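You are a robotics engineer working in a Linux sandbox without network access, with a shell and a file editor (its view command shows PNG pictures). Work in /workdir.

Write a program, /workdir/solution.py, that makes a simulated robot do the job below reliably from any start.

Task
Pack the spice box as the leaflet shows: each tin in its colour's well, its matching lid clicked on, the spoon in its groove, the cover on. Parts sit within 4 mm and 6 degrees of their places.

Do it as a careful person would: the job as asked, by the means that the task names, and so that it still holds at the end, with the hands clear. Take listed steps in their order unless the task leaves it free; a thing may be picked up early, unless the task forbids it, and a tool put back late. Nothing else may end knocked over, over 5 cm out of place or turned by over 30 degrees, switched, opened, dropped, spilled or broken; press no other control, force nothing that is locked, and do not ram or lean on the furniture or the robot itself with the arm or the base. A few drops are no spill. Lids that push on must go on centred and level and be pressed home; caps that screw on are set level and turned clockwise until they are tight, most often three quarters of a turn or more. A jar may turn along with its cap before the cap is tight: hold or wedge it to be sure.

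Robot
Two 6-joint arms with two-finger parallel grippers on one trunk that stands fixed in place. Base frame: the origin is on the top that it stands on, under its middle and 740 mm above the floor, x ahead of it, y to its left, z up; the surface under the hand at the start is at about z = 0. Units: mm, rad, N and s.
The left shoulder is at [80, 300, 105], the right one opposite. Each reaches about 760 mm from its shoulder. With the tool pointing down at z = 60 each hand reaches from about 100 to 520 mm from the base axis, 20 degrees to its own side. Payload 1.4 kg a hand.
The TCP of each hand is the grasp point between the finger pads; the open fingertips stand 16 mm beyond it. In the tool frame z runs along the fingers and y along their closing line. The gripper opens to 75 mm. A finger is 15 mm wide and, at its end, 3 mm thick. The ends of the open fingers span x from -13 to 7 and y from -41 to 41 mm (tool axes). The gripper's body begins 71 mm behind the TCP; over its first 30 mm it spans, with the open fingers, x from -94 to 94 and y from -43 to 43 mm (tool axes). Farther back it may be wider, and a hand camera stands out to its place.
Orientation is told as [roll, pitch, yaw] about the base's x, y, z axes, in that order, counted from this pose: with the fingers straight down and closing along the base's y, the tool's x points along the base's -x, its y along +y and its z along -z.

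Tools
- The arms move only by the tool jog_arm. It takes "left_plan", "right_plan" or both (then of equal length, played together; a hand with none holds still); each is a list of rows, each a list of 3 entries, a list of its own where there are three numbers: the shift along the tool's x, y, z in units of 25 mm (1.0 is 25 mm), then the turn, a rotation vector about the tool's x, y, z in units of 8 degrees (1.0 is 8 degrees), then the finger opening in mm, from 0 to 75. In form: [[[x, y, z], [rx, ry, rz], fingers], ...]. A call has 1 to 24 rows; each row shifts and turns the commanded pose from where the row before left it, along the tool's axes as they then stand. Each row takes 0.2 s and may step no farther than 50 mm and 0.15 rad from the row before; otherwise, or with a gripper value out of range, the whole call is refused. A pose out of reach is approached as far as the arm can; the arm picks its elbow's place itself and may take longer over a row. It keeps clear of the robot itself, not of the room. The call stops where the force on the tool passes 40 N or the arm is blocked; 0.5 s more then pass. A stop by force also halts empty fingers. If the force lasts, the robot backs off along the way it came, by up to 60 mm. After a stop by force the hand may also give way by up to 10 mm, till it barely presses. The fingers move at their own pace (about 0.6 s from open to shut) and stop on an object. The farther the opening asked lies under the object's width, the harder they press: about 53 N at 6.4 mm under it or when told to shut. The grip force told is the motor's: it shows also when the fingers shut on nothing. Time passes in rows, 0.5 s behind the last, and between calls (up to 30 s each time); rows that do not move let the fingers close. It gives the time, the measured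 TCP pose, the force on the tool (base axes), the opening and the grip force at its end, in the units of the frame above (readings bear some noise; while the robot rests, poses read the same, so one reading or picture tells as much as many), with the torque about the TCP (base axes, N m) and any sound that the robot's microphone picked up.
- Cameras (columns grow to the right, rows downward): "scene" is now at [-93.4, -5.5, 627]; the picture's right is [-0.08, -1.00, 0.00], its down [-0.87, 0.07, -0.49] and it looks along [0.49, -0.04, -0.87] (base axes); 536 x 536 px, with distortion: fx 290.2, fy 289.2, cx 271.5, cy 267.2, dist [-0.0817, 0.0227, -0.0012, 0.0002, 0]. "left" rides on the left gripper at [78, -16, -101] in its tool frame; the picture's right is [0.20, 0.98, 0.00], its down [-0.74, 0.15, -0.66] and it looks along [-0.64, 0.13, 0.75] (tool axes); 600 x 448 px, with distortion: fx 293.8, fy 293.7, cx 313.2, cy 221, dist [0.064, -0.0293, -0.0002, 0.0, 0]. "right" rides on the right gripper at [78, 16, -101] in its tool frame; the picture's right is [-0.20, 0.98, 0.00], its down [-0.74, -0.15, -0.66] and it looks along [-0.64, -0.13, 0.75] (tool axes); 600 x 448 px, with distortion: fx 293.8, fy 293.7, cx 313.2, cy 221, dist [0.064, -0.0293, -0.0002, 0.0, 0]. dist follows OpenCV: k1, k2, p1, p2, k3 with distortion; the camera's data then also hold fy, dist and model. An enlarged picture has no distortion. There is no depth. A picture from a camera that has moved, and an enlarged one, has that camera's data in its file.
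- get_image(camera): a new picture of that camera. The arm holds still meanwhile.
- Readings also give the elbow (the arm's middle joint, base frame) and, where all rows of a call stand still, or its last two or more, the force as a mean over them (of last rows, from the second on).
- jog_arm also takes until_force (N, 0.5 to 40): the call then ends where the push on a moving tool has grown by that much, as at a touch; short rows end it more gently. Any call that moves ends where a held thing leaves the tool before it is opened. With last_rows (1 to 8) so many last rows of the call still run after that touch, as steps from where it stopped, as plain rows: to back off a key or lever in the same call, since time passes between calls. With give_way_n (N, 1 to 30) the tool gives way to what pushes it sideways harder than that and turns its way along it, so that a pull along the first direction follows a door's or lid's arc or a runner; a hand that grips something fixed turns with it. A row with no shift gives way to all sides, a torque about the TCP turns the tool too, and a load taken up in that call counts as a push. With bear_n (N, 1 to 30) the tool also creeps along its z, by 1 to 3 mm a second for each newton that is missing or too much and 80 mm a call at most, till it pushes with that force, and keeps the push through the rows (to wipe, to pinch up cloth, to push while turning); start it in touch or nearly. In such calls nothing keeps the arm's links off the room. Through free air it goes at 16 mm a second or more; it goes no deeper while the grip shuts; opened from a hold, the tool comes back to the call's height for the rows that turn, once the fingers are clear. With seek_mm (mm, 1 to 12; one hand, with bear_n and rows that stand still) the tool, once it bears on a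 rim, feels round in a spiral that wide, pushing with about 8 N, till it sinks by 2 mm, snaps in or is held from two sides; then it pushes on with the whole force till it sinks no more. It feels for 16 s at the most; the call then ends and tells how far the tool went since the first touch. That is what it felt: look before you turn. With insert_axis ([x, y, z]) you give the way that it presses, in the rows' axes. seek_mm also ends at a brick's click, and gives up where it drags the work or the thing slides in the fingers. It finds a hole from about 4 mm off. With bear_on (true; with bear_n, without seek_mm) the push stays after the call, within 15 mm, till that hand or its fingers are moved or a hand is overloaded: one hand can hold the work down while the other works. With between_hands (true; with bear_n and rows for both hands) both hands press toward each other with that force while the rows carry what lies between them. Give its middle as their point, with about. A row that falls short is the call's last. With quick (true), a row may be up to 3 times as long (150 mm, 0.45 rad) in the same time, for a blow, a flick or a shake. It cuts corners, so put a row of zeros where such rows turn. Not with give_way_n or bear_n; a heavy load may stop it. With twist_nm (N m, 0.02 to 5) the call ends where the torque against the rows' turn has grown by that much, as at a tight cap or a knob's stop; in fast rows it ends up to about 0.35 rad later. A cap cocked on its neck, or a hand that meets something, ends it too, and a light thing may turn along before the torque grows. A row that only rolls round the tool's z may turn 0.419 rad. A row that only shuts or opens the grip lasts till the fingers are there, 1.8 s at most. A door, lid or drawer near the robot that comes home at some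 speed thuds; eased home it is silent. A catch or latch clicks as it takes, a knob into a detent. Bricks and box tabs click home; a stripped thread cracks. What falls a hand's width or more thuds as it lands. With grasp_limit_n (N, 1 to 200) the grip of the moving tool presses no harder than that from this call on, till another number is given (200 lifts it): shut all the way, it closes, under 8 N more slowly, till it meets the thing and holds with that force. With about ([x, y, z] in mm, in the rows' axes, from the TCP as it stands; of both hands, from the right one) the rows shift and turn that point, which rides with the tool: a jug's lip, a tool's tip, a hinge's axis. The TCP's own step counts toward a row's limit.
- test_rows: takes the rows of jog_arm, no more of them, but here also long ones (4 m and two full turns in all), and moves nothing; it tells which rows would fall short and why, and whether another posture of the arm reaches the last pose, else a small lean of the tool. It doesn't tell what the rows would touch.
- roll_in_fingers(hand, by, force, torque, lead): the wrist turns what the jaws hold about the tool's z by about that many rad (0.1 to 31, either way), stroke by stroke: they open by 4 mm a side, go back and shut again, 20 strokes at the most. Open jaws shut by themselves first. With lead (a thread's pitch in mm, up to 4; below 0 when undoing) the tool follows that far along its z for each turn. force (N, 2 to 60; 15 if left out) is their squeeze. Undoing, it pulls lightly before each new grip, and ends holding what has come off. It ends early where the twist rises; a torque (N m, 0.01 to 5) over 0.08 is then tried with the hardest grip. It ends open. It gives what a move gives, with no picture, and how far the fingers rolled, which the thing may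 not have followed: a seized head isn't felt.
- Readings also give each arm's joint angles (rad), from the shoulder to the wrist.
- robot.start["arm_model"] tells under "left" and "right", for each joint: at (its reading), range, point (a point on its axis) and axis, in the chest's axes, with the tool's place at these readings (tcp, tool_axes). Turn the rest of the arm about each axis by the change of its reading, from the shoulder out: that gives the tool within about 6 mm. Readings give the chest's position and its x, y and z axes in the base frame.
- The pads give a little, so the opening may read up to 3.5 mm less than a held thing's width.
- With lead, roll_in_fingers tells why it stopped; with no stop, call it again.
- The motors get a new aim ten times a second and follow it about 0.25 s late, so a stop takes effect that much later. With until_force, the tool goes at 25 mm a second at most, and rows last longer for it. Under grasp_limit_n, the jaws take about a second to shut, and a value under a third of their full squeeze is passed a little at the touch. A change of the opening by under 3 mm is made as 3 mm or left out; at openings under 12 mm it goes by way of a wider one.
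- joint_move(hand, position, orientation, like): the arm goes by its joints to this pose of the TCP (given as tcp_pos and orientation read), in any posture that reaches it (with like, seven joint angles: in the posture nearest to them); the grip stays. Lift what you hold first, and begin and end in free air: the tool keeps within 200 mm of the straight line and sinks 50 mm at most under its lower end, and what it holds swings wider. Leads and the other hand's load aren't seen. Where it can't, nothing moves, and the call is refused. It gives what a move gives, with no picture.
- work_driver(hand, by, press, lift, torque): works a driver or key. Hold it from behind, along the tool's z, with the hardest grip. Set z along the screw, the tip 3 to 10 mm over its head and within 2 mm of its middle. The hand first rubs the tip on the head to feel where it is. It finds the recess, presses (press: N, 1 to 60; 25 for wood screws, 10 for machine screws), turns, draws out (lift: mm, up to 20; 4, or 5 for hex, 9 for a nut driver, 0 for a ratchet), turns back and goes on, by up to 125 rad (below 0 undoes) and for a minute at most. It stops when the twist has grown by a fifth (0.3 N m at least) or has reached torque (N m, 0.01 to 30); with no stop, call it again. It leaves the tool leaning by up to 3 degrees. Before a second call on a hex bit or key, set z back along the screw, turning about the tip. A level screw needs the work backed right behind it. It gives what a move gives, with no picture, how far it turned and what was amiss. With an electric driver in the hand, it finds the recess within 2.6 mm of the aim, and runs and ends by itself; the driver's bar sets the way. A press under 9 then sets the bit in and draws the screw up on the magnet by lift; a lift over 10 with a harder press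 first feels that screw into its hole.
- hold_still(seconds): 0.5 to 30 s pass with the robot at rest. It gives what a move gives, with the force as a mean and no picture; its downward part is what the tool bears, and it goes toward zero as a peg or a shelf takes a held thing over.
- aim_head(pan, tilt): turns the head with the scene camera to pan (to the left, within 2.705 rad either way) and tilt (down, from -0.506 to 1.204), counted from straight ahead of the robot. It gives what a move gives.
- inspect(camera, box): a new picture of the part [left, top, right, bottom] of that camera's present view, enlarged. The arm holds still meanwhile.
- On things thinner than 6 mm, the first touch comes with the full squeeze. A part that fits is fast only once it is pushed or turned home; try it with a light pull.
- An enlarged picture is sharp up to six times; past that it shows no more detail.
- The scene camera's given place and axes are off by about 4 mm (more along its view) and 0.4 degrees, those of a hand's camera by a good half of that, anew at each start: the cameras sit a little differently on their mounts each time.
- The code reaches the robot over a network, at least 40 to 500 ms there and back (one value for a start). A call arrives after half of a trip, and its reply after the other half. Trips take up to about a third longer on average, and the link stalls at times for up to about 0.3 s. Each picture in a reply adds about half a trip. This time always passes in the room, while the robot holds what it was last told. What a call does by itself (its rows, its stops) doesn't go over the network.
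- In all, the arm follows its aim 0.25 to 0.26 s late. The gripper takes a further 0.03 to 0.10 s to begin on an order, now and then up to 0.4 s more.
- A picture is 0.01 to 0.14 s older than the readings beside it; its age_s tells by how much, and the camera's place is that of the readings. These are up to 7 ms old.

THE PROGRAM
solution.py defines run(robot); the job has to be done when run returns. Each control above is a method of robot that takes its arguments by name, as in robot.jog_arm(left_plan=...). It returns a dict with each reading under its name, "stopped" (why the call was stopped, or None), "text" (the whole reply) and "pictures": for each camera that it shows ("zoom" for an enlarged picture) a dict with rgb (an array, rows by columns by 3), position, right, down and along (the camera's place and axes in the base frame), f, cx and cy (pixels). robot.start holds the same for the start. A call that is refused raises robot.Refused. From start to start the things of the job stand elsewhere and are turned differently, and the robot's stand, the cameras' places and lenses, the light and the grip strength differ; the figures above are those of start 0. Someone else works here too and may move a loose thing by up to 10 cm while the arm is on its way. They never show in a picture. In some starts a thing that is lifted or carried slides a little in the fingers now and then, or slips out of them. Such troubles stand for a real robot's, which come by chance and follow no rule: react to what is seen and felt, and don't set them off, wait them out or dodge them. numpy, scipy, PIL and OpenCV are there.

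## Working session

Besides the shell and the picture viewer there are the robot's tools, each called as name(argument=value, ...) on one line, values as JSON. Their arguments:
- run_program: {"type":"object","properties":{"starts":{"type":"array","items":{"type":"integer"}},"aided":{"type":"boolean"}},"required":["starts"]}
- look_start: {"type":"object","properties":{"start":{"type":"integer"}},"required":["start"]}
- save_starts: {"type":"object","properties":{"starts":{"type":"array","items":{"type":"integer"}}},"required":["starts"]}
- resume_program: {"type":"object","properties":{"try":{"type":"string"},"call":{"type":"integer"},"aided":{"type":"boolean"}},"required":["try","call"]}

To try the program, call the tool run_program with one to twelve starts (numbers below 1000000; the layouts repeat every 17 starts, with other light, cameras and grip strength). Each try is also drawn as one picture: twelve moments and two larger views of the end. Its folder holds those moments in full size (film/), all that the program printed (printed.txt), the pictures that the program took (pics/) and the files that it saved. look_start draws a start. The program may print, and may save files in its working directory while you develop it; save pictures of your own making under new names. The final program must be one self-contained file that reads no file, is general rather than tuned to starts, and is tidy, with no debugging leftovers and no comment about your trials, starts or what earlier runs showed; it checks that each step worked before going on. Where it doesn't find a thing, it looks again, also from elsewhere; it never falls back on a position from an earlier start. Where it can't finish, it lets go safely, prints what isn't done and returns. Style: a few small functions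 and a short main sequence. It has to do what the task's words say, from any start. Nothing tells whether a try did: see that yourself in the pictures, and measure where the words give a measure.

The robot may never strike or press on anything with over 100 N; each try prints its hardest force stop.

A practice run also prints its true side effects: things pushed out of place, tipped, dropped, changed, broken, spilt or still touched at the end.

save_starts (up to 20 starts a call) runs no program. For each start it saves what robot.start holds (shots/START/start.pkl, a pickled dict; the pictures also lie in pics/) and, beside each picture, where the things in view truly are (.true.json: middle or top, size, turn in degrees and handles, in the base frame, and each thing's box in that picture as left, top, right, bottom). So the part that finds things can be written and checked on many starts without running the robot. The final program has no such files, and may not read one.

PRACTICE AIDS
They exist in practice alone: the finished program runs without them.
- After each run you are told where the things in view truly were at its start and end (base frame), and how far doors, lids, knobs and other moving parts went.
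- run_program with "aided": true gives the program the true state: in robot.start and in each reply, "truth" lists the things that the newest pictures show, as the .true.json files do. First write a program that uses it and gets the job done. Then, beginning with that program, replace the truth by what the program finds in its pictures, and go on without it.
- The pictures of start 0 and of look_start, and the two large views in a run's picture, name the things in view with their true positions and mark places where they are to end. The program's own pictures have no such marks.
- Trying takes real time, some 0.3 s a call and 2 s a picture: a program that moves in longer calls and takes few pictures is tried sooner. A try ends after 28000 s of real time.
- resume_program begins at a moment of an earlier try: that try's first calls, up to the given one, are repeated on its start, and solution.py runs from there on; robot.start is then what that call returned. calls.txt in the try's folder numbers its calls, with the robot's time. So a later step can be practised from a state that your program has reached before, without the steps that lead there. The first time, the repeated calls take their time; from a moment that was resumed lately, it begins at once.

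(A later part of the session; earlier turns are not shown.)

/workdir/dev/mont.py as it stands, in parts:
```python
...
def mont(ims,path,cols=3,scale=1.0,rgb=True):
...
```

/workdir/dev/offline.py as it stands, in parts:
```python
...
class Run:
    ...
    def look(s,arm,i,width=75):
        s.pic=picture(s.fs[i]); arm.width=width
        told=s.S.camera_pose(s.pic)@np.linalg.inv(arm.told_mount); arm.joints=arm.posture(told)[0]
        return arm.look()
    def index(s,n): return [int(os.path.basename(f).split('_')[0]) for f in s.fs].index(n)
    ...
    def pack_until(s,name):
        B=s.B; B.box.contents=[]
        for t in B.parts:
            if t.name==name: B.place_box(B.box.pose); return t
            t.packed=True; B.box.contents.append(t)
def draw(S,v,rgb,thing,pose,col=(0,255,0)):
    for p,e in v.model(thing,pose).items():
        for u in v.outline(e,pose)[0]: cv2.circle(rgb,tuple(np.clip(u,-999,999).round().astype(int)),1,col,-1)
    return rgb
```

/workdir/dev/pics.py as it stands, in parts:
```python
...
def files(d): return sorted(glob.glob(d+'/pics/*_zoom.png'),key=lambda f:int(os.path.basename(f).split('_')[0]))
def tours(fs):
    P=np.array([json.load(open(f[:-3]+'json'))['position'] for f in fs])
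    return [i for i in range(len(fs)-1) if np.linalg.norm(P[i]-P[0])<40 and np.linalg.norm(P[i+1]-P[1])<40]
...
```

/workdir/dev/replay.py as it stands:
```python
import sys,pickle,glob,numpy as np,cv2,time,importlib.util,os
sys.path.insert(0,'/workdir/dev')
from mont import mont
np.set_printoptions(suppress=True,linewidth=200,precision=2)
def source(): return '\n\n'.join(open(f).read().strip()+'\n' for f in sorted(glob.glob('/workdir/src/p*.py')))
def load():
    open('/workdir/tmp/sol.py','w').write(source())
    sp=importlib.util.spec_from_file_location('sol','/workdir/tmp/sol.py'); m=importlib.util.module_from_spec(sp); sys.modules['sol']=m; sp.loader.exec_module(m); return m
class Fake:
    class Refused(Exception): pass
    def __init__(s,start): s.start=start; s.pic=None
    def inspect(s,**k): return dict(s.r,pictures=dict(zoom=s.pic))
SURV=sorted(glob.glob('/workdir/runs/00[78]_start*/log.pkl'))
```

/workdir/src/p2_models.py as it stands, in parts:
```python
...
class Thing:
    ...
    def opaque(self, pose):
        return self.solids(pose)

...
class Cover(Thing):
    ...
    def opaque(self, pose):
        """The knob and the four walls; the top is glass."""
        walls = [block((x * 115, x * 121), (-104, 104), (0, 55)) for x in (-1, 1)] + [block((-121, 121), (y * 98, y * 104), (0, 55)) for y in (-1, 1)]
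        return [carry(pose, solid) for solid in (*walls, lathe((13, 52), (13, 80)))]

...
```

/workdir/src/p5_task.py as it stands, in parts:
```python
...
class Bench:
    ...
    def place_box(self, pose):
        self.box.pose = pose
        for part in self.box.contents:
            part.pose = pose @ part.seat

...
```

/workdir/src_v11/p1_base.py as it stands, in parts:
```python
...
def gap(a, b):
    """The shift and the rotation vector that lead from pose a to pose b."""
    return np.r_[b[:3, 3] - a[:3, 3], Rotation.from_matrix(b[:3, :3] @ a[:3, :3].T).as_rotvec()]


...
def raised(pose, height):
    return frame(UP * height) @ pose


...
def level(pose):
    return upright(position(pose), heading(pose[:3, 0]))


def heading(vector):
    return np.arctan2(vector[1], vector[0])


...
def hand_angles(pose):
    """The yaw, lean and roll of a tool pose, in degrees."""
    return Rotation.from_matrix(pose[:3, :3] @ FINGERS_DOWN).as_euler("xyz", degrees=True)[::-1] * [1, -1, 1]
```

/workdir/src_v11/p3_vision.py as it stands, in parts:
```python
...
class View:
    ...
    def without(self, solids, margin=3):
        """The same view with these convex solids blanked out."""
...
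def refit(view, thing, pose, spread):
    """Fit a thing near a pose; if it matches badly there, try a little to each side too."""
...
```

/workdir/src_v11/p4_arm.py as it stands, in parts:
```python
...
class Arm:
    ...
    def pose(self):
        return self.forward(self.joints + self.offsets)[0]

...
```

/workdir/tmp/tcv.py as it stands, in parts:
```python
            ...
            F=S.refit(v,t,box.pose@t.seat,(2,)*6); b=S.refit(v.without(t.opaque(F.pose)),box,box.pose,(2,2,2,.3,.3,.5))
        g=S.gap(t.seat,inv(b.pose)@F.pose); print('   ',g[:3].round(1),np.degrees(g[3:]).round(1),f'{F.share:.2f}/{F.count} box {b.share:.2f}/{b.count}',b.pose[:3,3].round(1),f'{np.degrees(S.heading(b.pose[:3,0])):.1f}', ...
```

View /workdir/tmp/a.png

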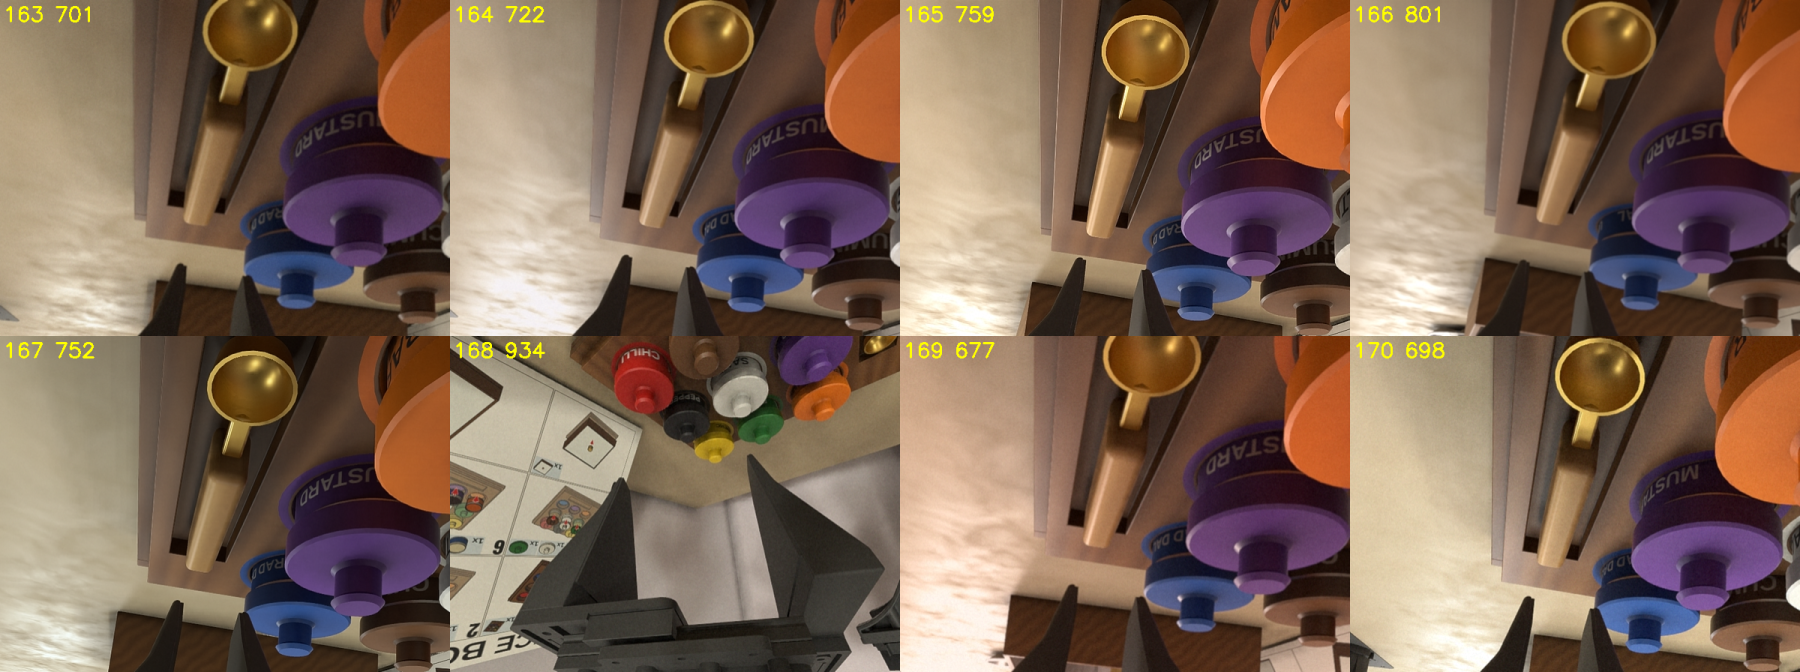

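run_program(starts=[171,172,173,174,175,176,177,178])

```text
start 171: the program ran to its end; ended at 903 s after 686 calls; force stops 0; side effects: none; picture: runs/050_start171/film.png
truly, at the start (base frame, mm): spice box middle [407.0, 112.0, 14.0], turned -88.0 degrees; yellow turmeric tin middle [359.0, 263.0, 20.0], turned -91.0 degrees; black pepper tin middle [366.0, -396.0, 20.0], turned -81.0 degrees; red chilli tin middle [448.0, 345.0, 20.0], turned -87.0 degrees; green fennel tin middle [249.0, 267.0, 20.0], turned -55.0 degrees; white salt tin middle [432.0, -397.0, 20.0], turned -88.0 degrees; brown cumin tin middle [374.0, 393.0, 20.0], turned -104.0 degrees; purple mustard tin middle [429.0, 269.0, 20.0], turned -102.0 degrees; blue dal tin middle [283.0, 361.0, 20.0], turned -111.0 degrees; spice spoon middle [584.0, 180.0, 10.0], turned -77.0 degrees; spice box cover middle [389.0, -249.0, 40.0], turned -89.0 degrees; yellow tin lid middle [192.0, 167.0, 12.0], turned -22.0 degrees; black tin lid middle [486.0, -47.0, 12.0], turned 14.0 degrees; red tin lid middle [498.0, 264.0, 12.0], turned 0.0 degrees; green tin lid middle [103.0, -110.0, 12.0], turned 1.0 degrees; white tin lid middle [519.0, 360.0, 12.0], turned 12.0 degrees
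truly, at the end (base frame, mm): spice box middle [407.0, 112.0, 14.0], turned -88.0 degrees; yellow turmeric tin middle [482.0, 175.0, 28.0], turned -134.0 degrees; black pepper tin middle [484.0, 115.0, 28.0], turned -94.0 degrees; red chilli tin middle [487.0, 55.0, 28.0], turned -129.0 degrees; white salt tin middle [424.0, 112.0, 28.0], turned 83.0 degrees; brown cumin tin middle [427.0, 53.0, 28.0], turned -145.0 degrees; purple mustard tin middle [363.0, 111.0, 28.0], turned -134.0 degrees; blue dal tin middle [366.0, 51.0, 28.0], turned -145.0 degrees; spice spoon middle [314.0, 108.0, 30.0], turned -88.0 degrees; spice box cover middle [407.0, 111.0, 56.0], turned -88.0 degrees; yellow tin lid middle [482.0, 175.0, 53.0], turned 2.0 degrees; black tin lid middle [484.0, 115.0, 53.0], turned 28.0 degrees; red tin lid middle [487.0, 55.0, 53.0], turned -19.0 degrees; green tin lid middle [422.0, 172.0, 53.0], turned 89.0 degrees; white tin lid middle [424.0, 112.0, 53.0], turned -30.0 degrees; brown tin lid middle [427.0, 53.0, 53.0], turned 129.0 degrees
Setback: the red tin is not where it was.
The spice box is packed.

start 172: the program ran to its end; ended at 798 s after 716 calls; force stops 0; side effects: none; picture: runs/050_start172/film.png
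truly, at the start (base frame, mm): spice box middle [398.0, 111.0, 14.0], turned -98.0 degrees; yellow turmeric tin middle [360.0, 285.0, 20.0], turned -77.0 degrees; black pepper tin middle [368.0, -381.0, 20.0], turned -101.0 degrees; red chilli tin middle [432.0, 368.0, 20.0], turned -98.0 degrees; green fennel tin middle [236.0, 277.0, 20.0], turned -86.0 degrees; white salt tin middle [441.0, -389.0, 20.0], turned -84.0 degrees; brown cumin tin middle [353.0, 367.0, 20.0], turned -100.0 degrees; orange sambar tin middle [185.0, -344.0, 20.0], turned -62.0 degrees; purple mustard tin middle [430.0, 274.0, 20.0], turned -96.0 degrees; blue dal tin middle [273.0, 395.0, 20.0], turned -111.0 degrees; spice spoon middle [587.0, 166.0, 10.0], turned -86.0 degrees; spice box cover middle [400.0, -232.0, 40.0], turned -89.0 degrees; yellow tin lid middle [211.0, 206.0, 12.0], turned -14.0 degrees; black tin lid middle [434.0, -85.0, 12.0], turned -1.0 degrees; red tin lid middle [496.0, 281.0, 12.0], turned 2.0 degrees; green tin lid middle [201.0, -140.0, 12.0], turned -2.0 degrees
truly, at the end (base frame, mm): spice box middle [398.0, 111.0, 14.0], turned -98.0 degrees; yellow turmeric tin middle [482.0, 159.0, 28.0], turned -126.0 degrees; black pepper tin middle [475.0, 101.0, 28.0], turned -117.0 degrees; red chilli tin middle [466.0, 41.0, 28.0], turned -142.0 degrees; green fennel tin middle [424.0, 167.0, 28.0], turned -114.0 degrees; white salt tin middle [416.0, 108.0, 28.0], turned 5.0 degrees; brown cumin tin middle [407.0, 50.0, 28.0], turned -154.0 degrees; orange sambar tin middle [364.0, 177.0, 28.0], turned 129.0 degrees; purple mustard tin middle [356.0, 118.0, 28.0], turned -110.0 degrees; blue dal tin middle [347.0, 59.0, 28.0], turned -173.0 degrees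; spice spoon middle [307.0, 125.0, 30.0], turned -98.0 degrees; spice box cover middle [398.0, 111.0, 56.0], turned -98.0 degrees; yellow tin lid middle [482.0, 159.0, 53.0], turned -38.0 degrees; black tin lid middle [475.0, 101.0, 53.0], turned 20.0 degrees; red tin lid middle [466.0, 41.0, 53.0], turned -21.0 degrees; green tin lid middle [424.0, 167.0, 53.0], turned 60.0 degrees
Setback: the yellow lid is not where it was.
Setback: the arm was stopped at the orange tin.
The spice box is packed.

start 173: the program ran to its end; ended at 806 s after 648 calls; force stops 0; side effects: none; picture: runs/050_start173/film.png
truly, at the start (base frame, mm): spice box middle [396.0, 108.0, 14.0], turned -89.0 degrees; yellow turmeric tin middle [347.0, 273.0, 20.0], turned -90.0 degrees; black pepper tin middle [340.0, -391.0, 20.0], turned -85.0 degrees; red chilli tin middle [442.0, 385.0, 20.0], turned -114.0 degrees; green fennel tin middle [228.0, 280.0, 20.0], turned -110.0 degrees; white salt tin middle [407.0, -388.0, 20.0], turned -93.0 degrees; brown cumin tin middle [359.0, 370.0, 20.0], turned -103.0 degrees; orange sambar tin middle [218.0, -366.0, 20.0], turned -99.0 degrees; purple mustard tin middle [442.0, 290.0, 20.0], turned -76.0 degrees; blue dal tin middle [241.0, 380.0, 20.0], turned -99.0 degrees; spice spoon middle [560.0, 170.0, 10.0], turned -76.0 degrees; spice box cover middle [399.0, -238.0, 40.0], turned -88.0 degrees; yellow tin lid middle [184.0, 207.0, 12.0], turned 12.0 degrees; black tin lid middle [491.0, -72.0, 12.0], turned 22.0 degrees; red tin lid middle [512.0, 273.0, 12.0], turned 0.0 degrees; green tin lid middle [102.0, -107.0, 12.0], turned 34.0 degrees
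truly, at the end (base frame, mm): spice box middle [395.0, 108.0, 14.0], turned -89.0 degrees; yellow turmeric tin middle [471.0, 171.0, 28.0], turned -134.0 degrees; black pepper tin middle [473.0, 110.0, 28.0], turned 83.0 degrees; red chilli tin middle [474.0, 51.0, 28.0], turned -151.0 degrees; white salt tin middle [413.0, 109.0, 28.0], turned -85.0 degrees; brown cumin tin middle [413.0, 48.0, 28.0], turned -146.0 degrees; purple mustard tin middle [352.0, 107.0, 28.0], turned -99.0 degrees; blue dal tin middle [354.0, 47.0, 28.0], turned -154.0 degrees; spice spoon middle [304.0, 107.0, 30.0], turned -88.0 degrees; spice box cover middle [396.0, 108.0, 56.0], turned -88.0 degrees; yellow tin lid middle [471.0, 171.0, 53.0], turned 12.0 degrees; black tin lid middle [473.0, 110.0, 53.0], turned 33.0 degrees; red tin lid middle [474.0, 51.0, 53.0], turned -25.0 degrees; green tin lid middle [412.0, 168.0, 53.0], turned 116.0 degrees; white tin lid middle [413.0, 109.0, 53.0], turned -41.0 degrees; brown tin lid middle [413.0, 48.0, 53.0], turned 88.0 degrees
The spice box is packed.

start 174: the program ran to its end; ended at 1092 s after 811 calls; force stops 0; side effects: none; picture: runs/050_start174/film.png
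truly, at the start (base frame, mm): spice box middle [411.0, 105.0, 14.0], turned -89.0 degrees; yellow turmeric tin middle [360.0, 260.0, 20.0], turned -60.0 degrees; black pepper tin middle [366.0, -390.0, 20.0], turned -104.0 degrees; red chilli tin middle [436.0, 340.0, 20.0], turned -71.0 degrees; green fennel tin middle [285.0, 253.0, 20.0], turned -93.0 degrees; white salt tin middle [443.0, -386.0, 20.0], turned -87.0 degrees; brown cumin tin middle [340.0, 366.0, 20.0], turned -79.0 degrees; orange sambar tin middle [148.0, -375.0, 20.0], turned -84.0 degrees; purple mustard tin middle [433.0, 273.0, 20.0], turned -90.0 degrees; blue dal tin middle [242.0, 356.0, 20.0], turned -78.0 degrees; spice spoon middle [609.0, 179.0, 10.0], turned -103.0 degrees; spice box cover middle [409.0, -235.0, 40.0], turned -92.0 degrees; yellow tin lid middle [211.0, 203.0, 12.0], turned 1.0 degrees; black tin lid middle [472.0, -75.0, 12.0], turned 35.0 degrees; red tin lid middle [522.0, 281.0, 12.0], turned 11.0 degrees; green tin lid middle [144.0, -82.0, 12.0], turned 14.0 degrees
truly, at the end (base frame, mm): spice box middle [411.0, 105.0, 14.0], turned -89.0 degrees; yellow turmeric tin middle [486.0, 166.0, 28.0], turned -99.0 degrees; black pepper tin middle [488.0, 107.0, 28.0], turned -43.0 degrees; red chilli tin middle [488.0, 47.0, 28.0], turned -153.0 degrees; white salt tin middle [427.0, 106.0, 28.0], turned -83.0 degrees; brown cumin tin middle [429.0, 46.0, 28.0], turned -121.0 degrees; purple mustard tin middle [367.0, 105.0, 28.0], turned -130.0 degrees; blue dal tin middle [369.0, 44.0, 28.0], turned -138.0 degrees; spice spoon middle [317.0, 104.0, 30.0], turned -89.0 degrees; spice box cover middle [411.0, 105.0, 56.0], turned -90.0 degrees; yellow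 tin lid middle [486.0, 166.0, 53.0], turned -2.0 degrees; black tin lid middle [488.0, 107.0, 53.0], turned 86.0 degrees; red tin lid middle [488.0, 47.0, 53.0], turned -8.0 degrees; green tin lid middle [426.0, 165.0, 53.0], turned 75.0 degrees; white tin lid middle [427.0, 106.0, 53.0], turned -56.0 degrees; brown tin lid middle [429.0, 46.0, 53.0], turned 78.0 degrees
Setback: the black lid is not where it was.
Setback: the arm was stopped at the orange tin.
The spice box is packed.

start 175: the program ran to its end; ended at 997 s after 808 calls; force stops 0; side effects: none; picture: runs/050_start175/film.png
truly, at the start (base frame, mm): spice box middle [397.0, 111.0, 14.0], turned -87.0 degrees; yellow turmeric tin middle [368.0, 263.0, 20.0], turned -96.0 degrees; black pepper tin middle [352.0, -380.0, 20.0], turned -91.0 degrees; red chilli tin middle [425.0, 376.0, 20.0], turned -83.0 degrees; green fennel tin middle [197.0, 245.0, 20.0], turned -119.0 degrees; white salt tin middle [447.0, -399.0, 20.0], turned -92.0 degrees; brown cumin tin middle [339.0, 347.0, 20.0], turned -98.0 degrees; orange sambar tin middle [175.0, -363.0, 20.0], turned -95.0 degrees; purple mustard tin middle [438.0, 295.0, 20.0], turned -68.0 degrees; blue dal tin middle [205.0, 350.0, 20.0], turned -99.0 degrees; spice spoon middle [586.0, 177.0, 10.0], turned -57.0 degrees; spice box cover middle [403.0, -224.0, 40.0], turned -86.0 degrees; yellow tin lid middle [208.0, 171.0, 12.0], turned 0.0 degrees; black tin lid middle [433.0, -47.0, 12.0], turned -18.0 degrees; red tin lid middle [521.0, 278.0, 12.0], turned 5.0 degrees; green tin lid middle [168.0, -97.0, 12.0], turned -11.0 degrees
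truly, at the end (base frame, mm): spice box middle [397.0, 111.0, 14.0], turned -87.0 degrees; yellow turmeric tin middle [470.0, 175.0, 28.0], turned -138.0 degrees; black pepper tin middle [475.0, 116.0, 28.0], turned 77.0 degrees; red chilli tin middle [477.0, 55.0, 28.0], turned -142.0 degrees; green fennel tin middle [411.0, 172.0, 28.0], turned -163.0 degrees; white salt tin middle [415.0, 111.0, 28.0], turned 16.0 degrees; brown cumin tin middle [418.0, 51.0, 28.0], turned -134.0 degrees; orange sambar tin middle [350.0, 169.0, 28.0], turned -27.0 degrees; purple mustard tin middle [353.0, 108.0, 28.0], turned -94.0 degrees; blue dal tin middle [358.0, 49.0, 28.0], turned -165.0 degrees; spice spoon middle [306.0, 105.0, 30.0], turned -87.0 degrees; spice box cover middle [398.0, 110.0, 56.0], turned -87.0 degrees; yellow tin lid middle [470.0, 175.0, 53.0], turned 12.0 degrees; black tin lid middle [475.0, 116.0, 53.0], turned 0.0 degrees; red tin lid middle [477.0, 55.0, 53.0], turned -22.0 degrees; green tin lid middle [411.0, 172.0, 53.0], turned 51.0 degrees
Setback: the red tin is not where it was.
Setback: the black tin is not in the fingers.
Setback: the arm was stopped at the orange tin.
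The spice box is packed.

start 176: the program ran to its end; ended at 1559 s after 1066 calls; force stops 0; side effects: none; picture: runs/050_start176/film.png
truly, at the start (base frame, mm): spice box middle [395.0, 111.0, 14.0], turned -85.0 degrees; yellow turmeric tin middle [357.0, 273.0, 20.0], turned -86.0 degrees; black pepper tin middle [353.0, -399.0, 20.0], turned -98.0 degrees; red chilli tin middle [424.0, 395.0, 20.0], turned -91.0 degrees; green fennel tin middle [232.0, 286.0, 20.0], turned -75.0 degrees; white salt tin middle [424.0, -398.0, 20.0], turned -88.0 degrees; brown cumin tin middle [353.0, 392.0, 20.0], turned -97.0 degrees; orange sambar tin middle [187.0, -347.0, 20.0], turned -124.0 degrees; purple mustard tin middle [444.0, 320.0, 20.0], turned -83.0 degrees; blue dal tin middle [273.0, 363.0, 20.0], turned -60.0 degrees; spice spoon middle [559.0, 171.0, 10.0], turned -85.0 degrees; spice box cover middle [390.0, -232.0, 40.0], turned -86.0 degrees; yellow tin lid middle [183.0, 191.0, 12.0], turned 12.0 degrees; black tin lid middle [437.0, -65.0, 12.0], turned 5.0 degrees; red tin lid middle [515.0, 281.0, 12.0], turned -3.0 degrees; green tin lid middle [105.0, -62.0, 12.0], turned -14.0 degrees
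truly, at the end (base frame, mm): spice box middle [395.0, 111.0, 14.0], turned -85.0 degrees; yellow turmeric tin middle [466.0, 178.0, 28.0], turned -123.0 degrees; black pepper tin middle [472.0, 119.0, 28.0], turned -23.0 degrees; red chilli tin middle [478.0, 58.0, 28.0], turned 111.0 degrees; green fennel tin middle [406.0, 173.0, 28.0], turned -112.0 degrees; white salt tin middle [412.0, 112.0, 28.0], turned 23.0 degrees; brown cumin tin middle [418.0, 53.0, 28.0], turned -143.0 degrees; purple mustard tin middle [353.0, 107.0, 28.0], turned -110.0 degrees; blue dal tin middle [359.0, 47.0, 28.0], turned -106.0 degrees; spice spoon middle [304.0, 103.0, 30.0], turned -85.0 degrees; spice box cover middle [395.0, 111.0, 56.0], turned -85.0 degrees; yellow tin lid middle [466.0, 178.0, 53.0], turned 18.0 degrees; black tin lid middle [472.0, 119.0, 53.0], turned 27.0 degrees; red tin lid middle [478.0, 58.0, 53.0], turned -18.0 degrees; green tin lid middle [406.0, 173.0, 53.0], turned 68.0 degrees; white tin lid middle [412.0, 112.0, 53.0], turned -40.0 degrees
Setback: the red tin is not in the fingers.
Setback: the red tin is out of both hands' reach.
Setback: the red tin is out of both hands' reach.
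Setback: the red tin lies another way up.
Setback: the red tin is out of both hands' reach.
Setback: the red tin lies another way up.
Setback: the red tin is out of both hands' reach.
Setback: the red tin is out of both hands' reach.
The spice box is packed.

start 177: the program ran to its end; ended at 1056 s after 781 calls; force stops 0; side effects: none; picture: runs/050_start177/film.png
truly, at the start (base frame, mm): spice box middle [408.0, 111.0, 14.0], turned -88.0 degrees; yellow turmeric tin middle [358.0, 273.0, 20.0], turned -104.0 degrees; black pepper tin middle [373.0, -383.0, 20.0], turned -93.0 degrees; red chilli tin middle [437.0, 396.0, 20.0], turned -74.0 degrees; green fennel tin middle [266.0, 284.0, 20.0], turned -107.0 degrees; white salt tin middle [442.0, -388.0, 20.0], turned -112.0 degrees; brown cumin tin middle [359.0, 367.0, 20.0], turned -74.0 degrees; purple mustard tin middle [442.0, 271.0, 20.0], turned -90.0 degrees; blue dal tin middle [155.0, 284.0, 20.0], turned -54.0 degrees; spice spoon middle [604.0, 174.0, 10.0], turned -74.0 degrees; spice box cover middle [404.0, -230.0, 40.0], turned -92.0 degrees; yellow tin lid middle [221.0, 187.0, 12.0], turned 32.0 degrees; black tin lid middle [478.0, -65.0, 12.0], turned 30.0 degrees; red tin lid middle [511.0, 264.0, 12.0], turned 4.0 degrees; green tin lid middle [142.0, -127.0, 12.0], turned 34.0 degrees; white tin lid middle [514.0, 374.0, 12.0], turned -13.0 degrees
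truly, at the end (base frame, mm): spice box middle [408.0, 111.0, 14.0], turned -88.0 degrees; yellow turmeric tin middle [482.0, 175.0, 28.0], turned -158.0 degrees; black pepper tin middle [485.0, 114.0, 28.0], turned -97.0 degrees; red chilli tin middle [487.0, 55.0, 28.0], turned -104.0 degrees; white salt tin middle [426.0, 111.0, 28.0], turned -92.0 degrees; brown cumin tin middle [428.0, 52.0, 28.0], turned -111.0 degrees; purple mustard tin middle [364.0, 110.0, 28.0], turned -122.0 degrees; blue dal tin middle [367.0, 49.0, 28.0], turned 162.0 degrees; spice spoon middle [315.0, 106.0, 30.0], turned -90.0 degrees; spice box cover middle [408.0, 111.0, 56.0], turned -88.0 degrees; yellow tin lid middle [482.0, 175.0, 53.0], turned 50.0 degrees; black tin lid middle [485.0, 114.0, 53.0], turned 46.0 degrees; red tin lid middle [487.0, 55.0, 53.0], turned -17.0 degrees; green tin lid middle [422.0, 171.0, 53.0], turned 102.0 degrees; white tin lid middle [426.0, 111.0, 53.0], turned -57.0 degrees; brown tin lid middle [428.0, 52.0, 53.0], turned 139.0 degrees
Setback: the arm was stopped at the blue tin.
Setback: the cover does not go home.
The spice box is packed.

start 178: the program ran to its end; ended at 995 s after 808 calls; force stops 0; side effects: none; picture: runs/050_start178/film.png
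truly, at the start (base frame, mm): spice box middle [397.0, 106.0, 14.0], turned -87.0 degrees; yellow turmeric tin middle [339.0, 268.0, 20.0], turned -105.0 degrees; black pepper tin middle [354.0, -400.0, 20.0], turned -95.0 degrees; red chilli tin middle [432.0, 345.0, 20.0], turned -109.0 degrees; green fennel tin middle [264.0, 266.0, 20.0], turned -123.0 degrees; white salt tin middle [433.0, -402.0, 20.0], turned -90.0 degrees; brown cumin tin middle [346.0, 398.0, 20.0], turned -107.0 degrees; orange sambar tin middle [178.0, -276.0, 20.0], turned -73.0 degrees; purple mustard tin middle [428.0, 274.0, 20.0], turned -107.0 degrees; blue dal tin middle [262.0, 357.0, 20.0], turned -84.0 degrees; spice spoon middle [570.0, 166.0, 10.0], turned -82.0 degrees; spice box cover middle [405.0, -250.0, 40.0], turned -93.0 degrees; yellow tin lid middle [223.0, 174.0, 12.0], turned 8.0 degrees; black tin lid middle [432.0, -56.0, 12.0], turned 31.0 degrees; red tin lid middle [524.0, 270.0, 12.0], turned -3.0 degrees; green tin lid middle [132.0, -114.0, 12.0], turned 8.0 degrees
truly, at the end (base frame, mm): spice box middle [397.0, 106.0, 14.0], turned -87.0 degrees; yellow turmeric tin middle [471.0, 169.0, 28.0], turned -151.0 degrees; black pepper tin middle [475.0, 109.0, 28.0], turned 32.0 degrees; red chilli tin middle [477.0, 49.0, 28.0], turned -145.0 degrees; green fennel tin middle [412.0, 167.0, 28.0], turned -127.0 degrees; white salt tin middle [414.0, 106.0, 28.0], turned -75.0 degrees; brown cumin tin middle [417.0, 46.0, 28.0], turned -152.0 degrees; purple mustard tin middle [355.0, 104.0, 28.0], turned -141.0 degrees; blue dal tin middle [358.0, 43.0, 28.0], turned -133.0 degrees; spice spoon middle [305.0, 102.0, 30.0], turned -87.0 degrees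; spice box cover middle [398.0, 105.0, 56.0], turned -87.0 degrees; yellow tin lid middle [471.0, 169.0, 53.0], turned 25.0 degrees; black tin lid middle [475.0, 109.0, 53.0], turned 50.0 degrees; red tin lid middle [477.0, 49.0, 53.0], turned -32.0 degrees; green tin lid middle [412.0, 167.0, 53.0], turned 73.0 degrees; white tin lid middle [414.0, 106.0, 53.0], turned -27.0 degrees
Setback: the black tin is not where it was.
Setback: the brown lid is not in the fingers.
Setback: the arm was stopped at the orange tin.
The spice box is packed.
```

```bash
cd /workdir; cat dev/pics.py; python - <<'E'
import sys; sys.path.insert(0,'dev')
from pics import *
for r in ('176','177'):
    fs=files('runs/050_start'+r); print(r,len(fs),tours(fs))
E
tail -75 runs/050_start177/calls.txt | awk '{printf "%s:%s %s; ",$1,$2,substr($4,1,3)}'
```

```text
# pics.py RUNDIR ids... : montage of given picture numbers;  pics.py RUNDIR pre [k]: the k pictures before each tour and the 5 after it
import sys,json; sys.path.insert(0,'/workdir/dev')
from replay import *
def files(d): return sorted(glob.glob(d+'/pics/*_zoom.png'),key=lambda f:int(os.path.basename(f).split('_')[0]))
def tours(fs):
    P=np.array([json.load(open(f[:-3]+'json'))['position'] for f in fs])
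    return [i for i in range(len(fs)-1) if np.linalg.norm(P[i]-P[0])<40 and np.linalg.norm(P[i+1]-P[1])<40]
if __name__=='__main__':
    d=glob.glob('/workdir/runs/'+sys.argv[1]+'*')[0]; fs=files(d); cols=None
    if sys.argv[2]=='pre':
        sel=[]; cols=9
        for i in tours(fs)[1:]: sel+=fs[i-3:i]+[fs[i+3]]+(fs[i+21:i+26]+fs[:5])[:5]
    else: sel=[f for a in sys.argv[2:] for f in fs if int(os.path.basename(f).split('_')[0])==int(a)]
    ims=[]
    for f in sel:
        im=cv2.resize(cv2.imread(f)[...,::-1].copy(),(600,448)); cv2.putText(im,os.path.basename(f)[:-9],(4,40),0,1.4,(255,255,0),3); ims.append(im)
    n=len(ims); mont(ims,'/workdir/tmp/a.png',cols or min(n,3),.33 if cols else .8)
176 376 [0, 25, 46, 67, 89, 111, 132]
177 255 [0, 226]
707:926.7 jog; 708:928.7 jog; 709:929.6 jog; 710:931.4 jog; 711:933.0 jog; 712:934.1 jog; 713:935.4 jog; 714:938.4 jog; 715:938.8 ins; 716:941.9 jog; 717:942.1 ins; 718:946.3 jog; 719:946.6 ins; 720:950.1 jog; 721:950.4 ins; 722:952.9 jog; 723:953.1 ins; 724:956.5 jog; 725:956.7 ins; 726:961.2 jog; 727:961.5 ins; 728:963.4 jog; 729:963.6 ins; 730:966.8 jog; 731:967.1 ins; 732:970.0 jog; 733:970.3 ins; 734:971.8 jog; 735:975.4 jog; 736:975.7 ins; 737:978.4 jog; 738:978.7 ins; 739:981.4 jog; 740:981.8 ins; 741:984.3 jog; 742:984.5 ins; 743:986.7 jog; 744:987.0 ins; 745:989.7 jog; 746:989.9 ins; 747:993.2 jog; 748:993.5 ins; 749:996.0 jog; 750:996.3 ins; 751:999.4 jog; 752:999.6 ins; 753:1001.9 jog; 754:1002.1 ins; 755:1005.1 jog; 756:1005.4 ins; 757:1022.8 jog; 758:1023.2 tes; 759:1028.2 jog; 760:1028.5 ins; 761:1030.0 jog; 762:1030.3 ins; 763:1031.7 jog; 764:1032.0 ins; 765:1034.0 jog; 766:1035.2 jog; 767:1035.4 ins; 768:1036.2 tes; 769:1040.0 jog; 770:1040.3 ins; 771:1041.7 jog; 772:1042.0 ins; 773:1043.2 jog; 774:1043.5 ins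; 775:1045.6 jog; 776:1047.0 jog; 777:1047.9 jog; 778:1049.7 jog; 779:1051.3 jog; 780:1051.5 ins; 781:1056.2 jog; 
```

save_starts(starts=[176,177])

```text
shots/176: start.pkl, pics/000_scene.true.json, pics/000_right.true.json, pics/000_left.true.json
shots/177: start.pkl, pics/000_scene.true.json, pics/000_right.true.json, pics/000_left.true.json
```

```bash
cd /workdir && python - <<'E'
import sys; sys.path.insert(0,'dev')
from pics import *
def m(sel,cols,sc,out):
    ims=[]
    for f in sel:
        im=cv2.resize(cv2.imread(f)[...,::-1].copy(),(600,448)); cv2.putText(im,os.path.basename(f)[:-9],(4,40),0,1.4,(255,255,0),3); ims.append(im)
    mont(ims,out,cols,sc)
fs=files('runs/050_start177'); m(fs[211:226]+fs[-5:],5,.55,'tmp/a.png')
fs=files('runs/050_start176'); m([fs[i] for i in (23,24,28,29,30,39,88,110,153,154,155,156)],4,.65,'tmp/b.png')
E
sed -n 660,707p runs/050_start177/calls.txt | awk '{printf "%s:%s %s; ",$1,$2,substr($4,1,3)}'
```

```text
660:868.7 jog; 661:870.5 jog; 662:873.0 jog; 663:873.4 tes; 664:878.4 jog; 665:878.6 ins; 666:880.0 jog; 667:880.3 ins; 668:881.7 jog; 669:881.9 ins; 670:883.9 jog; 671:885.0 jog; 672:885.5 ins; 673:886.4 tes; 674:890.1 jog; 675:890.4 ins; 676:891.9 jog; 677:892.1 ins; 678:893.4 jog; 679:893.7 ins; 680:894.9 jog; 681:895.2 ins; 682:896.5 jog; 683:898.5 jog; 684:899.6 jog; 685:901.0 jog; 686:901.3 ins; 687:902.6 jog; 688:902.9 ins; 689:904.1 jog; 690:904.4 ins; 691:906.9 jog; 692:908.2 jog; 693:909.4 jog; 694:909.7 ins; 695:911.0 jog; 696:911.2 ins; 697:912.5 jog; 698:912.8 ins; 699:915.0 jog; 700:916.4 jog; 701:917.6 jog; 702:918.8 jog; 703:919.5 tes; 704:923.4 jog; 705:923.6 ins; 706:925.4 jog; 707:926.7 jog; 
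```

View /workdir/tmp/a.png

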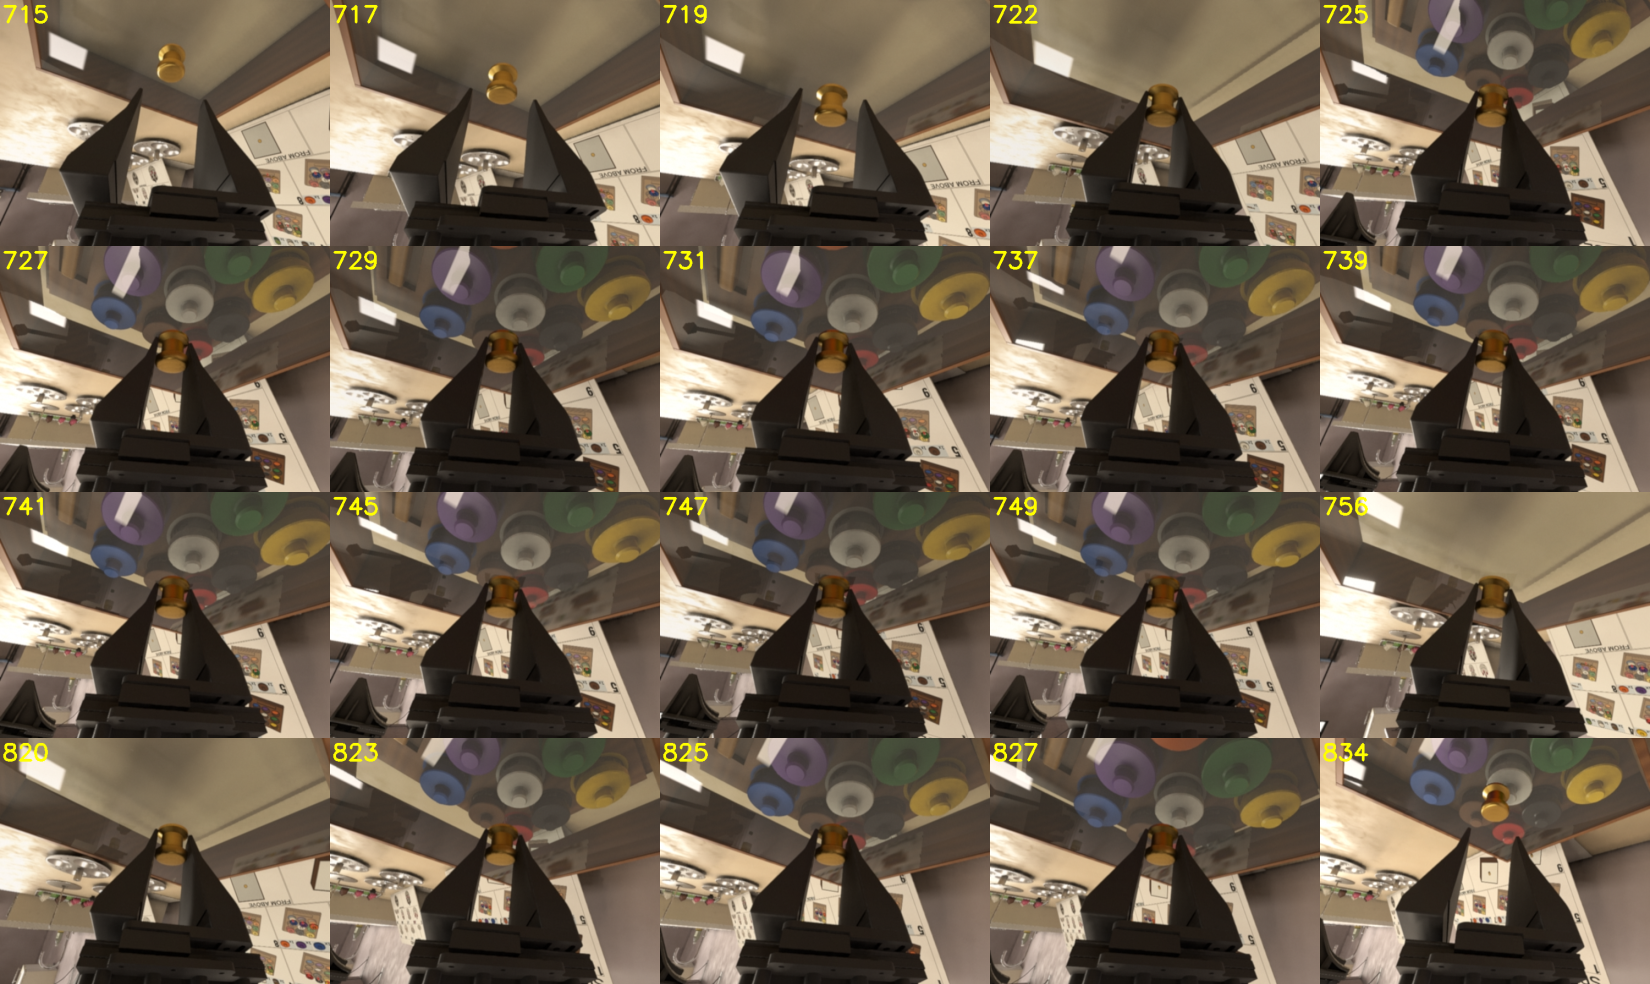

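View /workdir/tmp/b.png

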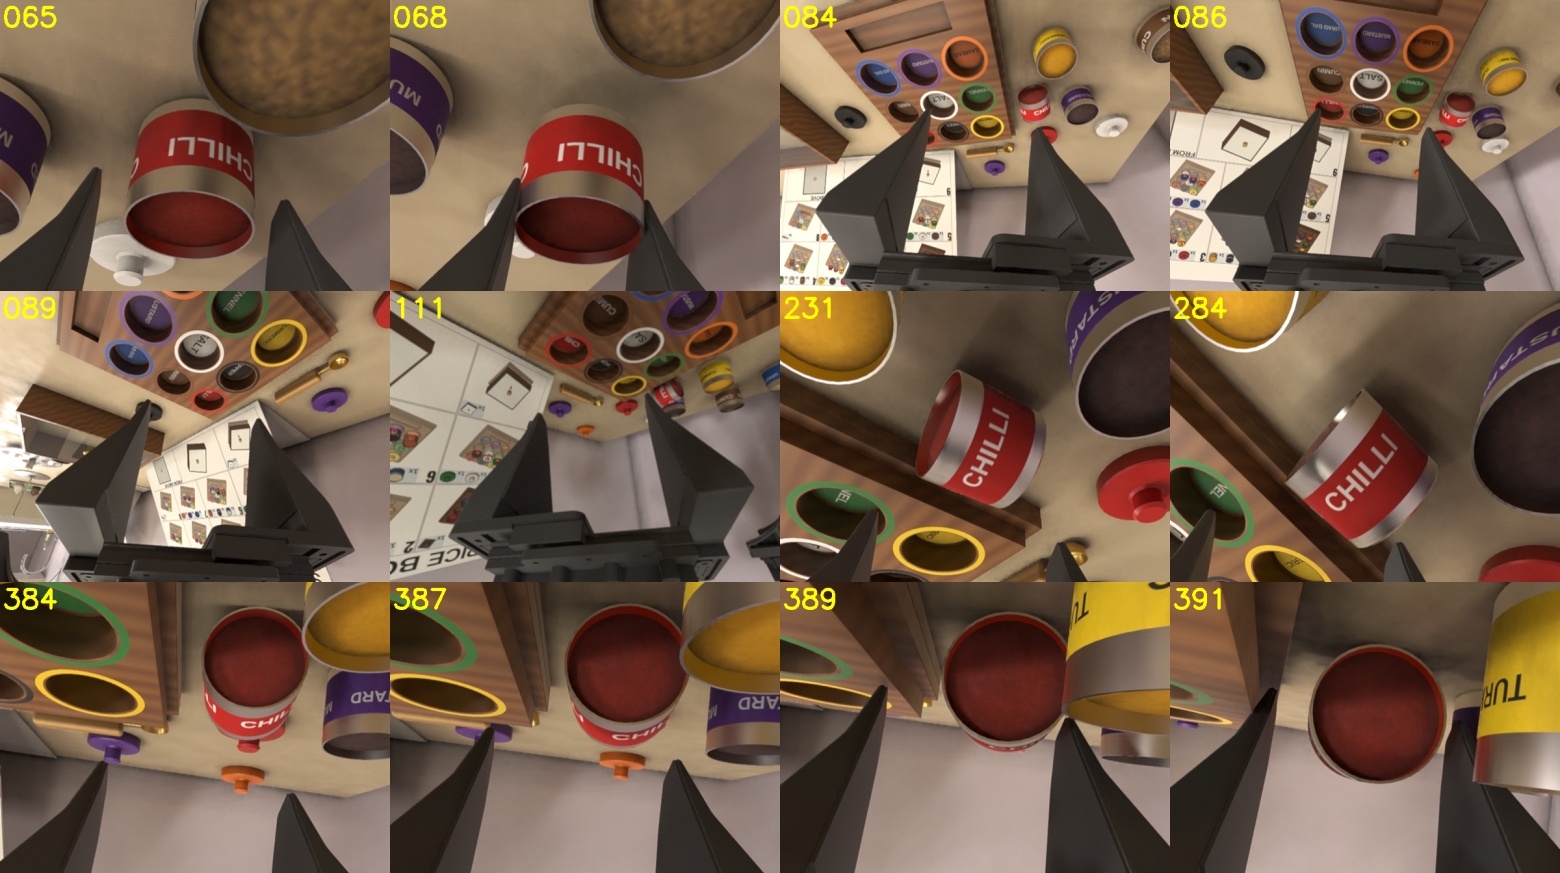

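```bash
cd /workdir && cat > tmp/tcv2.py <<'E'
import sys; sys.path.insert(0,'/workdir/dev')
from offline import *
S=load(); inv=np.linalg.inv
R=Run(S,'050_start177'); B=R.B; t=R.pack_until('cover'); arm=B.left; box=B.box; ims=[]; keep=[]
for seq in ((722,725,727,729,731,737,739,741,745,747,749),(820,823,825,827)):
    R.look(arm,R.index(seq[1]),23); hold=inv(arm.pose)@S.raised(box.pose@t.seat,45)
    for n in seq:
        v=R.look(arm,R.index(n),23); hand=arm.pose; keep.append((n,v.__dict__,hand,R.pic['rgb'],hold,box.pose))
        F=S.refit(v,t,hand@hold,t.give); hold=inv(hand)@F.pose
        if n==seq[0]: print(n,f'{F.share:.2f}/{F.count}',hold[:3,3].round(1),S.hand_angles(inv(hold)).round(1)); continue
        b=S.refit(v.without(t.opaque(F.pose)),box,S.level(box.pose),(3,3,2,.3,.3,.5)); B.place_box(b.pose)
        g=S.gap(t.seat,inv(b.pose)@F.pose); print(n,g[:3].round(1),np.degrees(g[3:]).round(1),f'{F.share:.2f}/{F.count} box {b.share:.2f}/{b.count}',b.pose[:3,3].round(1),f'{np.degrees(S.heading(b.pose[:3,0])):.1f}',hold[:3,3].round(1),S.hand_angles(inv(hold)).round(1),flush=True)
        if n in (731,741,749,827): ims.append(draw(S,v,draw(S,v,R.pic['rgb'].copy(),t,F.pose),box,b.pose,(0,255,255)))
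pickle.dump(keep,open('/workdir/tmp/cv177.pkl','wb'))
mont(ims,'/workdir/tmp/a.png',2,1.3)
E
python tmp/tcv2.py
```

```text
722 0.87/85 [22.8 -0.6 70.8] [-68.5  19.9   0.6]
725 [ 0.3 -0.4 44.8] [-0.9 -1.1 -0.2] 0.86/83 box 0.90/109 [397.3 105.5  -1.3] 1.3 [22.7 -0.5 70.7] [-68.4  19.7   0.5]
727 [ 1.2 -0.5 32.7] [-0.4 -0.9  0.3] 0.88/84 box 0.85/106 [396.3 104.2  -2.3] 1.0 [23.  -0.3 70.5] [-68.3  19.9   0.5]
729 [ 0.  -0.7 21.2] [-0.  -0.2  0.1] 0.90/86 box 0.86/111 [396.1 104.1  -2.4] 0.9 [23.  -0.4 70.6] [-68.4  19.9   0.6]
731 [-0.4 -3.  17. ] [ 0.  -0.3 -1.7] 0.86/82 box 0.83/100 [396.2 104.2  -2.4] 0.9 [22.9 -0.4 70.6] [-68.5  19.9   0.6]
737 [-2.7  3.2 26.1] [ 4.8  0.7 -0.1] 0.80/84 box 0.77/92 [397.2 106.4  -2.2] 1.4 [28.8  0.8 67.8] [-68.8  24.8  -0.4]
739 [ 0.2 -0.9 29.4] [-0.2 -0.1 -0.9] 0.97/96 box 0.88/98 [397.5 106.   -1.4] 1.3 [28.7  0.8 68. ] [-68.   24.9  -0.4]
741 [ 0.4 -1.5 21.6] [-0.6 -0.2 -0.1] 0.93/94 box 0.82/93 [396.6 104.9  -1.6] 1.3 [28.5  0.9 68.1] [-67.9  24.8  -0.3]
745 [-3.7  1.2 26.5] [ 1.7  1.5 -0.7] 0.83/85 box 0.76/84 [397.3 106.   -1.9] 1.5 [31.4  0.6 66.7] [-67.7  27.2  -0.2]
747 [-0.9 -0.9 26.4] [ 0.2 -0.1 -0.1] 0.86/86 box 0.79/81 [397.5 105.8  -1.3] 1.4 [31.6  0.7 66.5] [-67.8  27.3  -0.3]
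749 [-0.7 -0.5 20.9] [-0.1  0.1 -0.1] 0.87/87 box 0.82/88 [397.3 106.   -1.8] 1.5 [31.   0.9 67.1] [-67.4  27.   -0.2]
820 0.84/74 [23.6  0.2 71.6] [-58.9  23.3   0.2]
823 [-1.9  0.6 45.3] [-0.6  0.2  1.9] 0.82/75 box 0.92/112 [397.3 105.7  -1.5] 1.4 [24.6 -0.4 70. ] [-60.7  23.3   0.6]
825 [-0.6 -1.3 29.5] [-0.4  0.3 -0.2] 0.87/78 box 0.88/107 [396.6 104.9  -2.4] 1.2 [23.4 -0.3 71.4] [-60.8  23.    0.7]
827 [-1.4 -0.3 15.8] [-0.2  0.3  0.5] 0.85/79 box 0.78/89 [396.4 104.4  -1.6] 1.1 [23.1 -0.2 71.8] [-61.3  23.    0.6]
```

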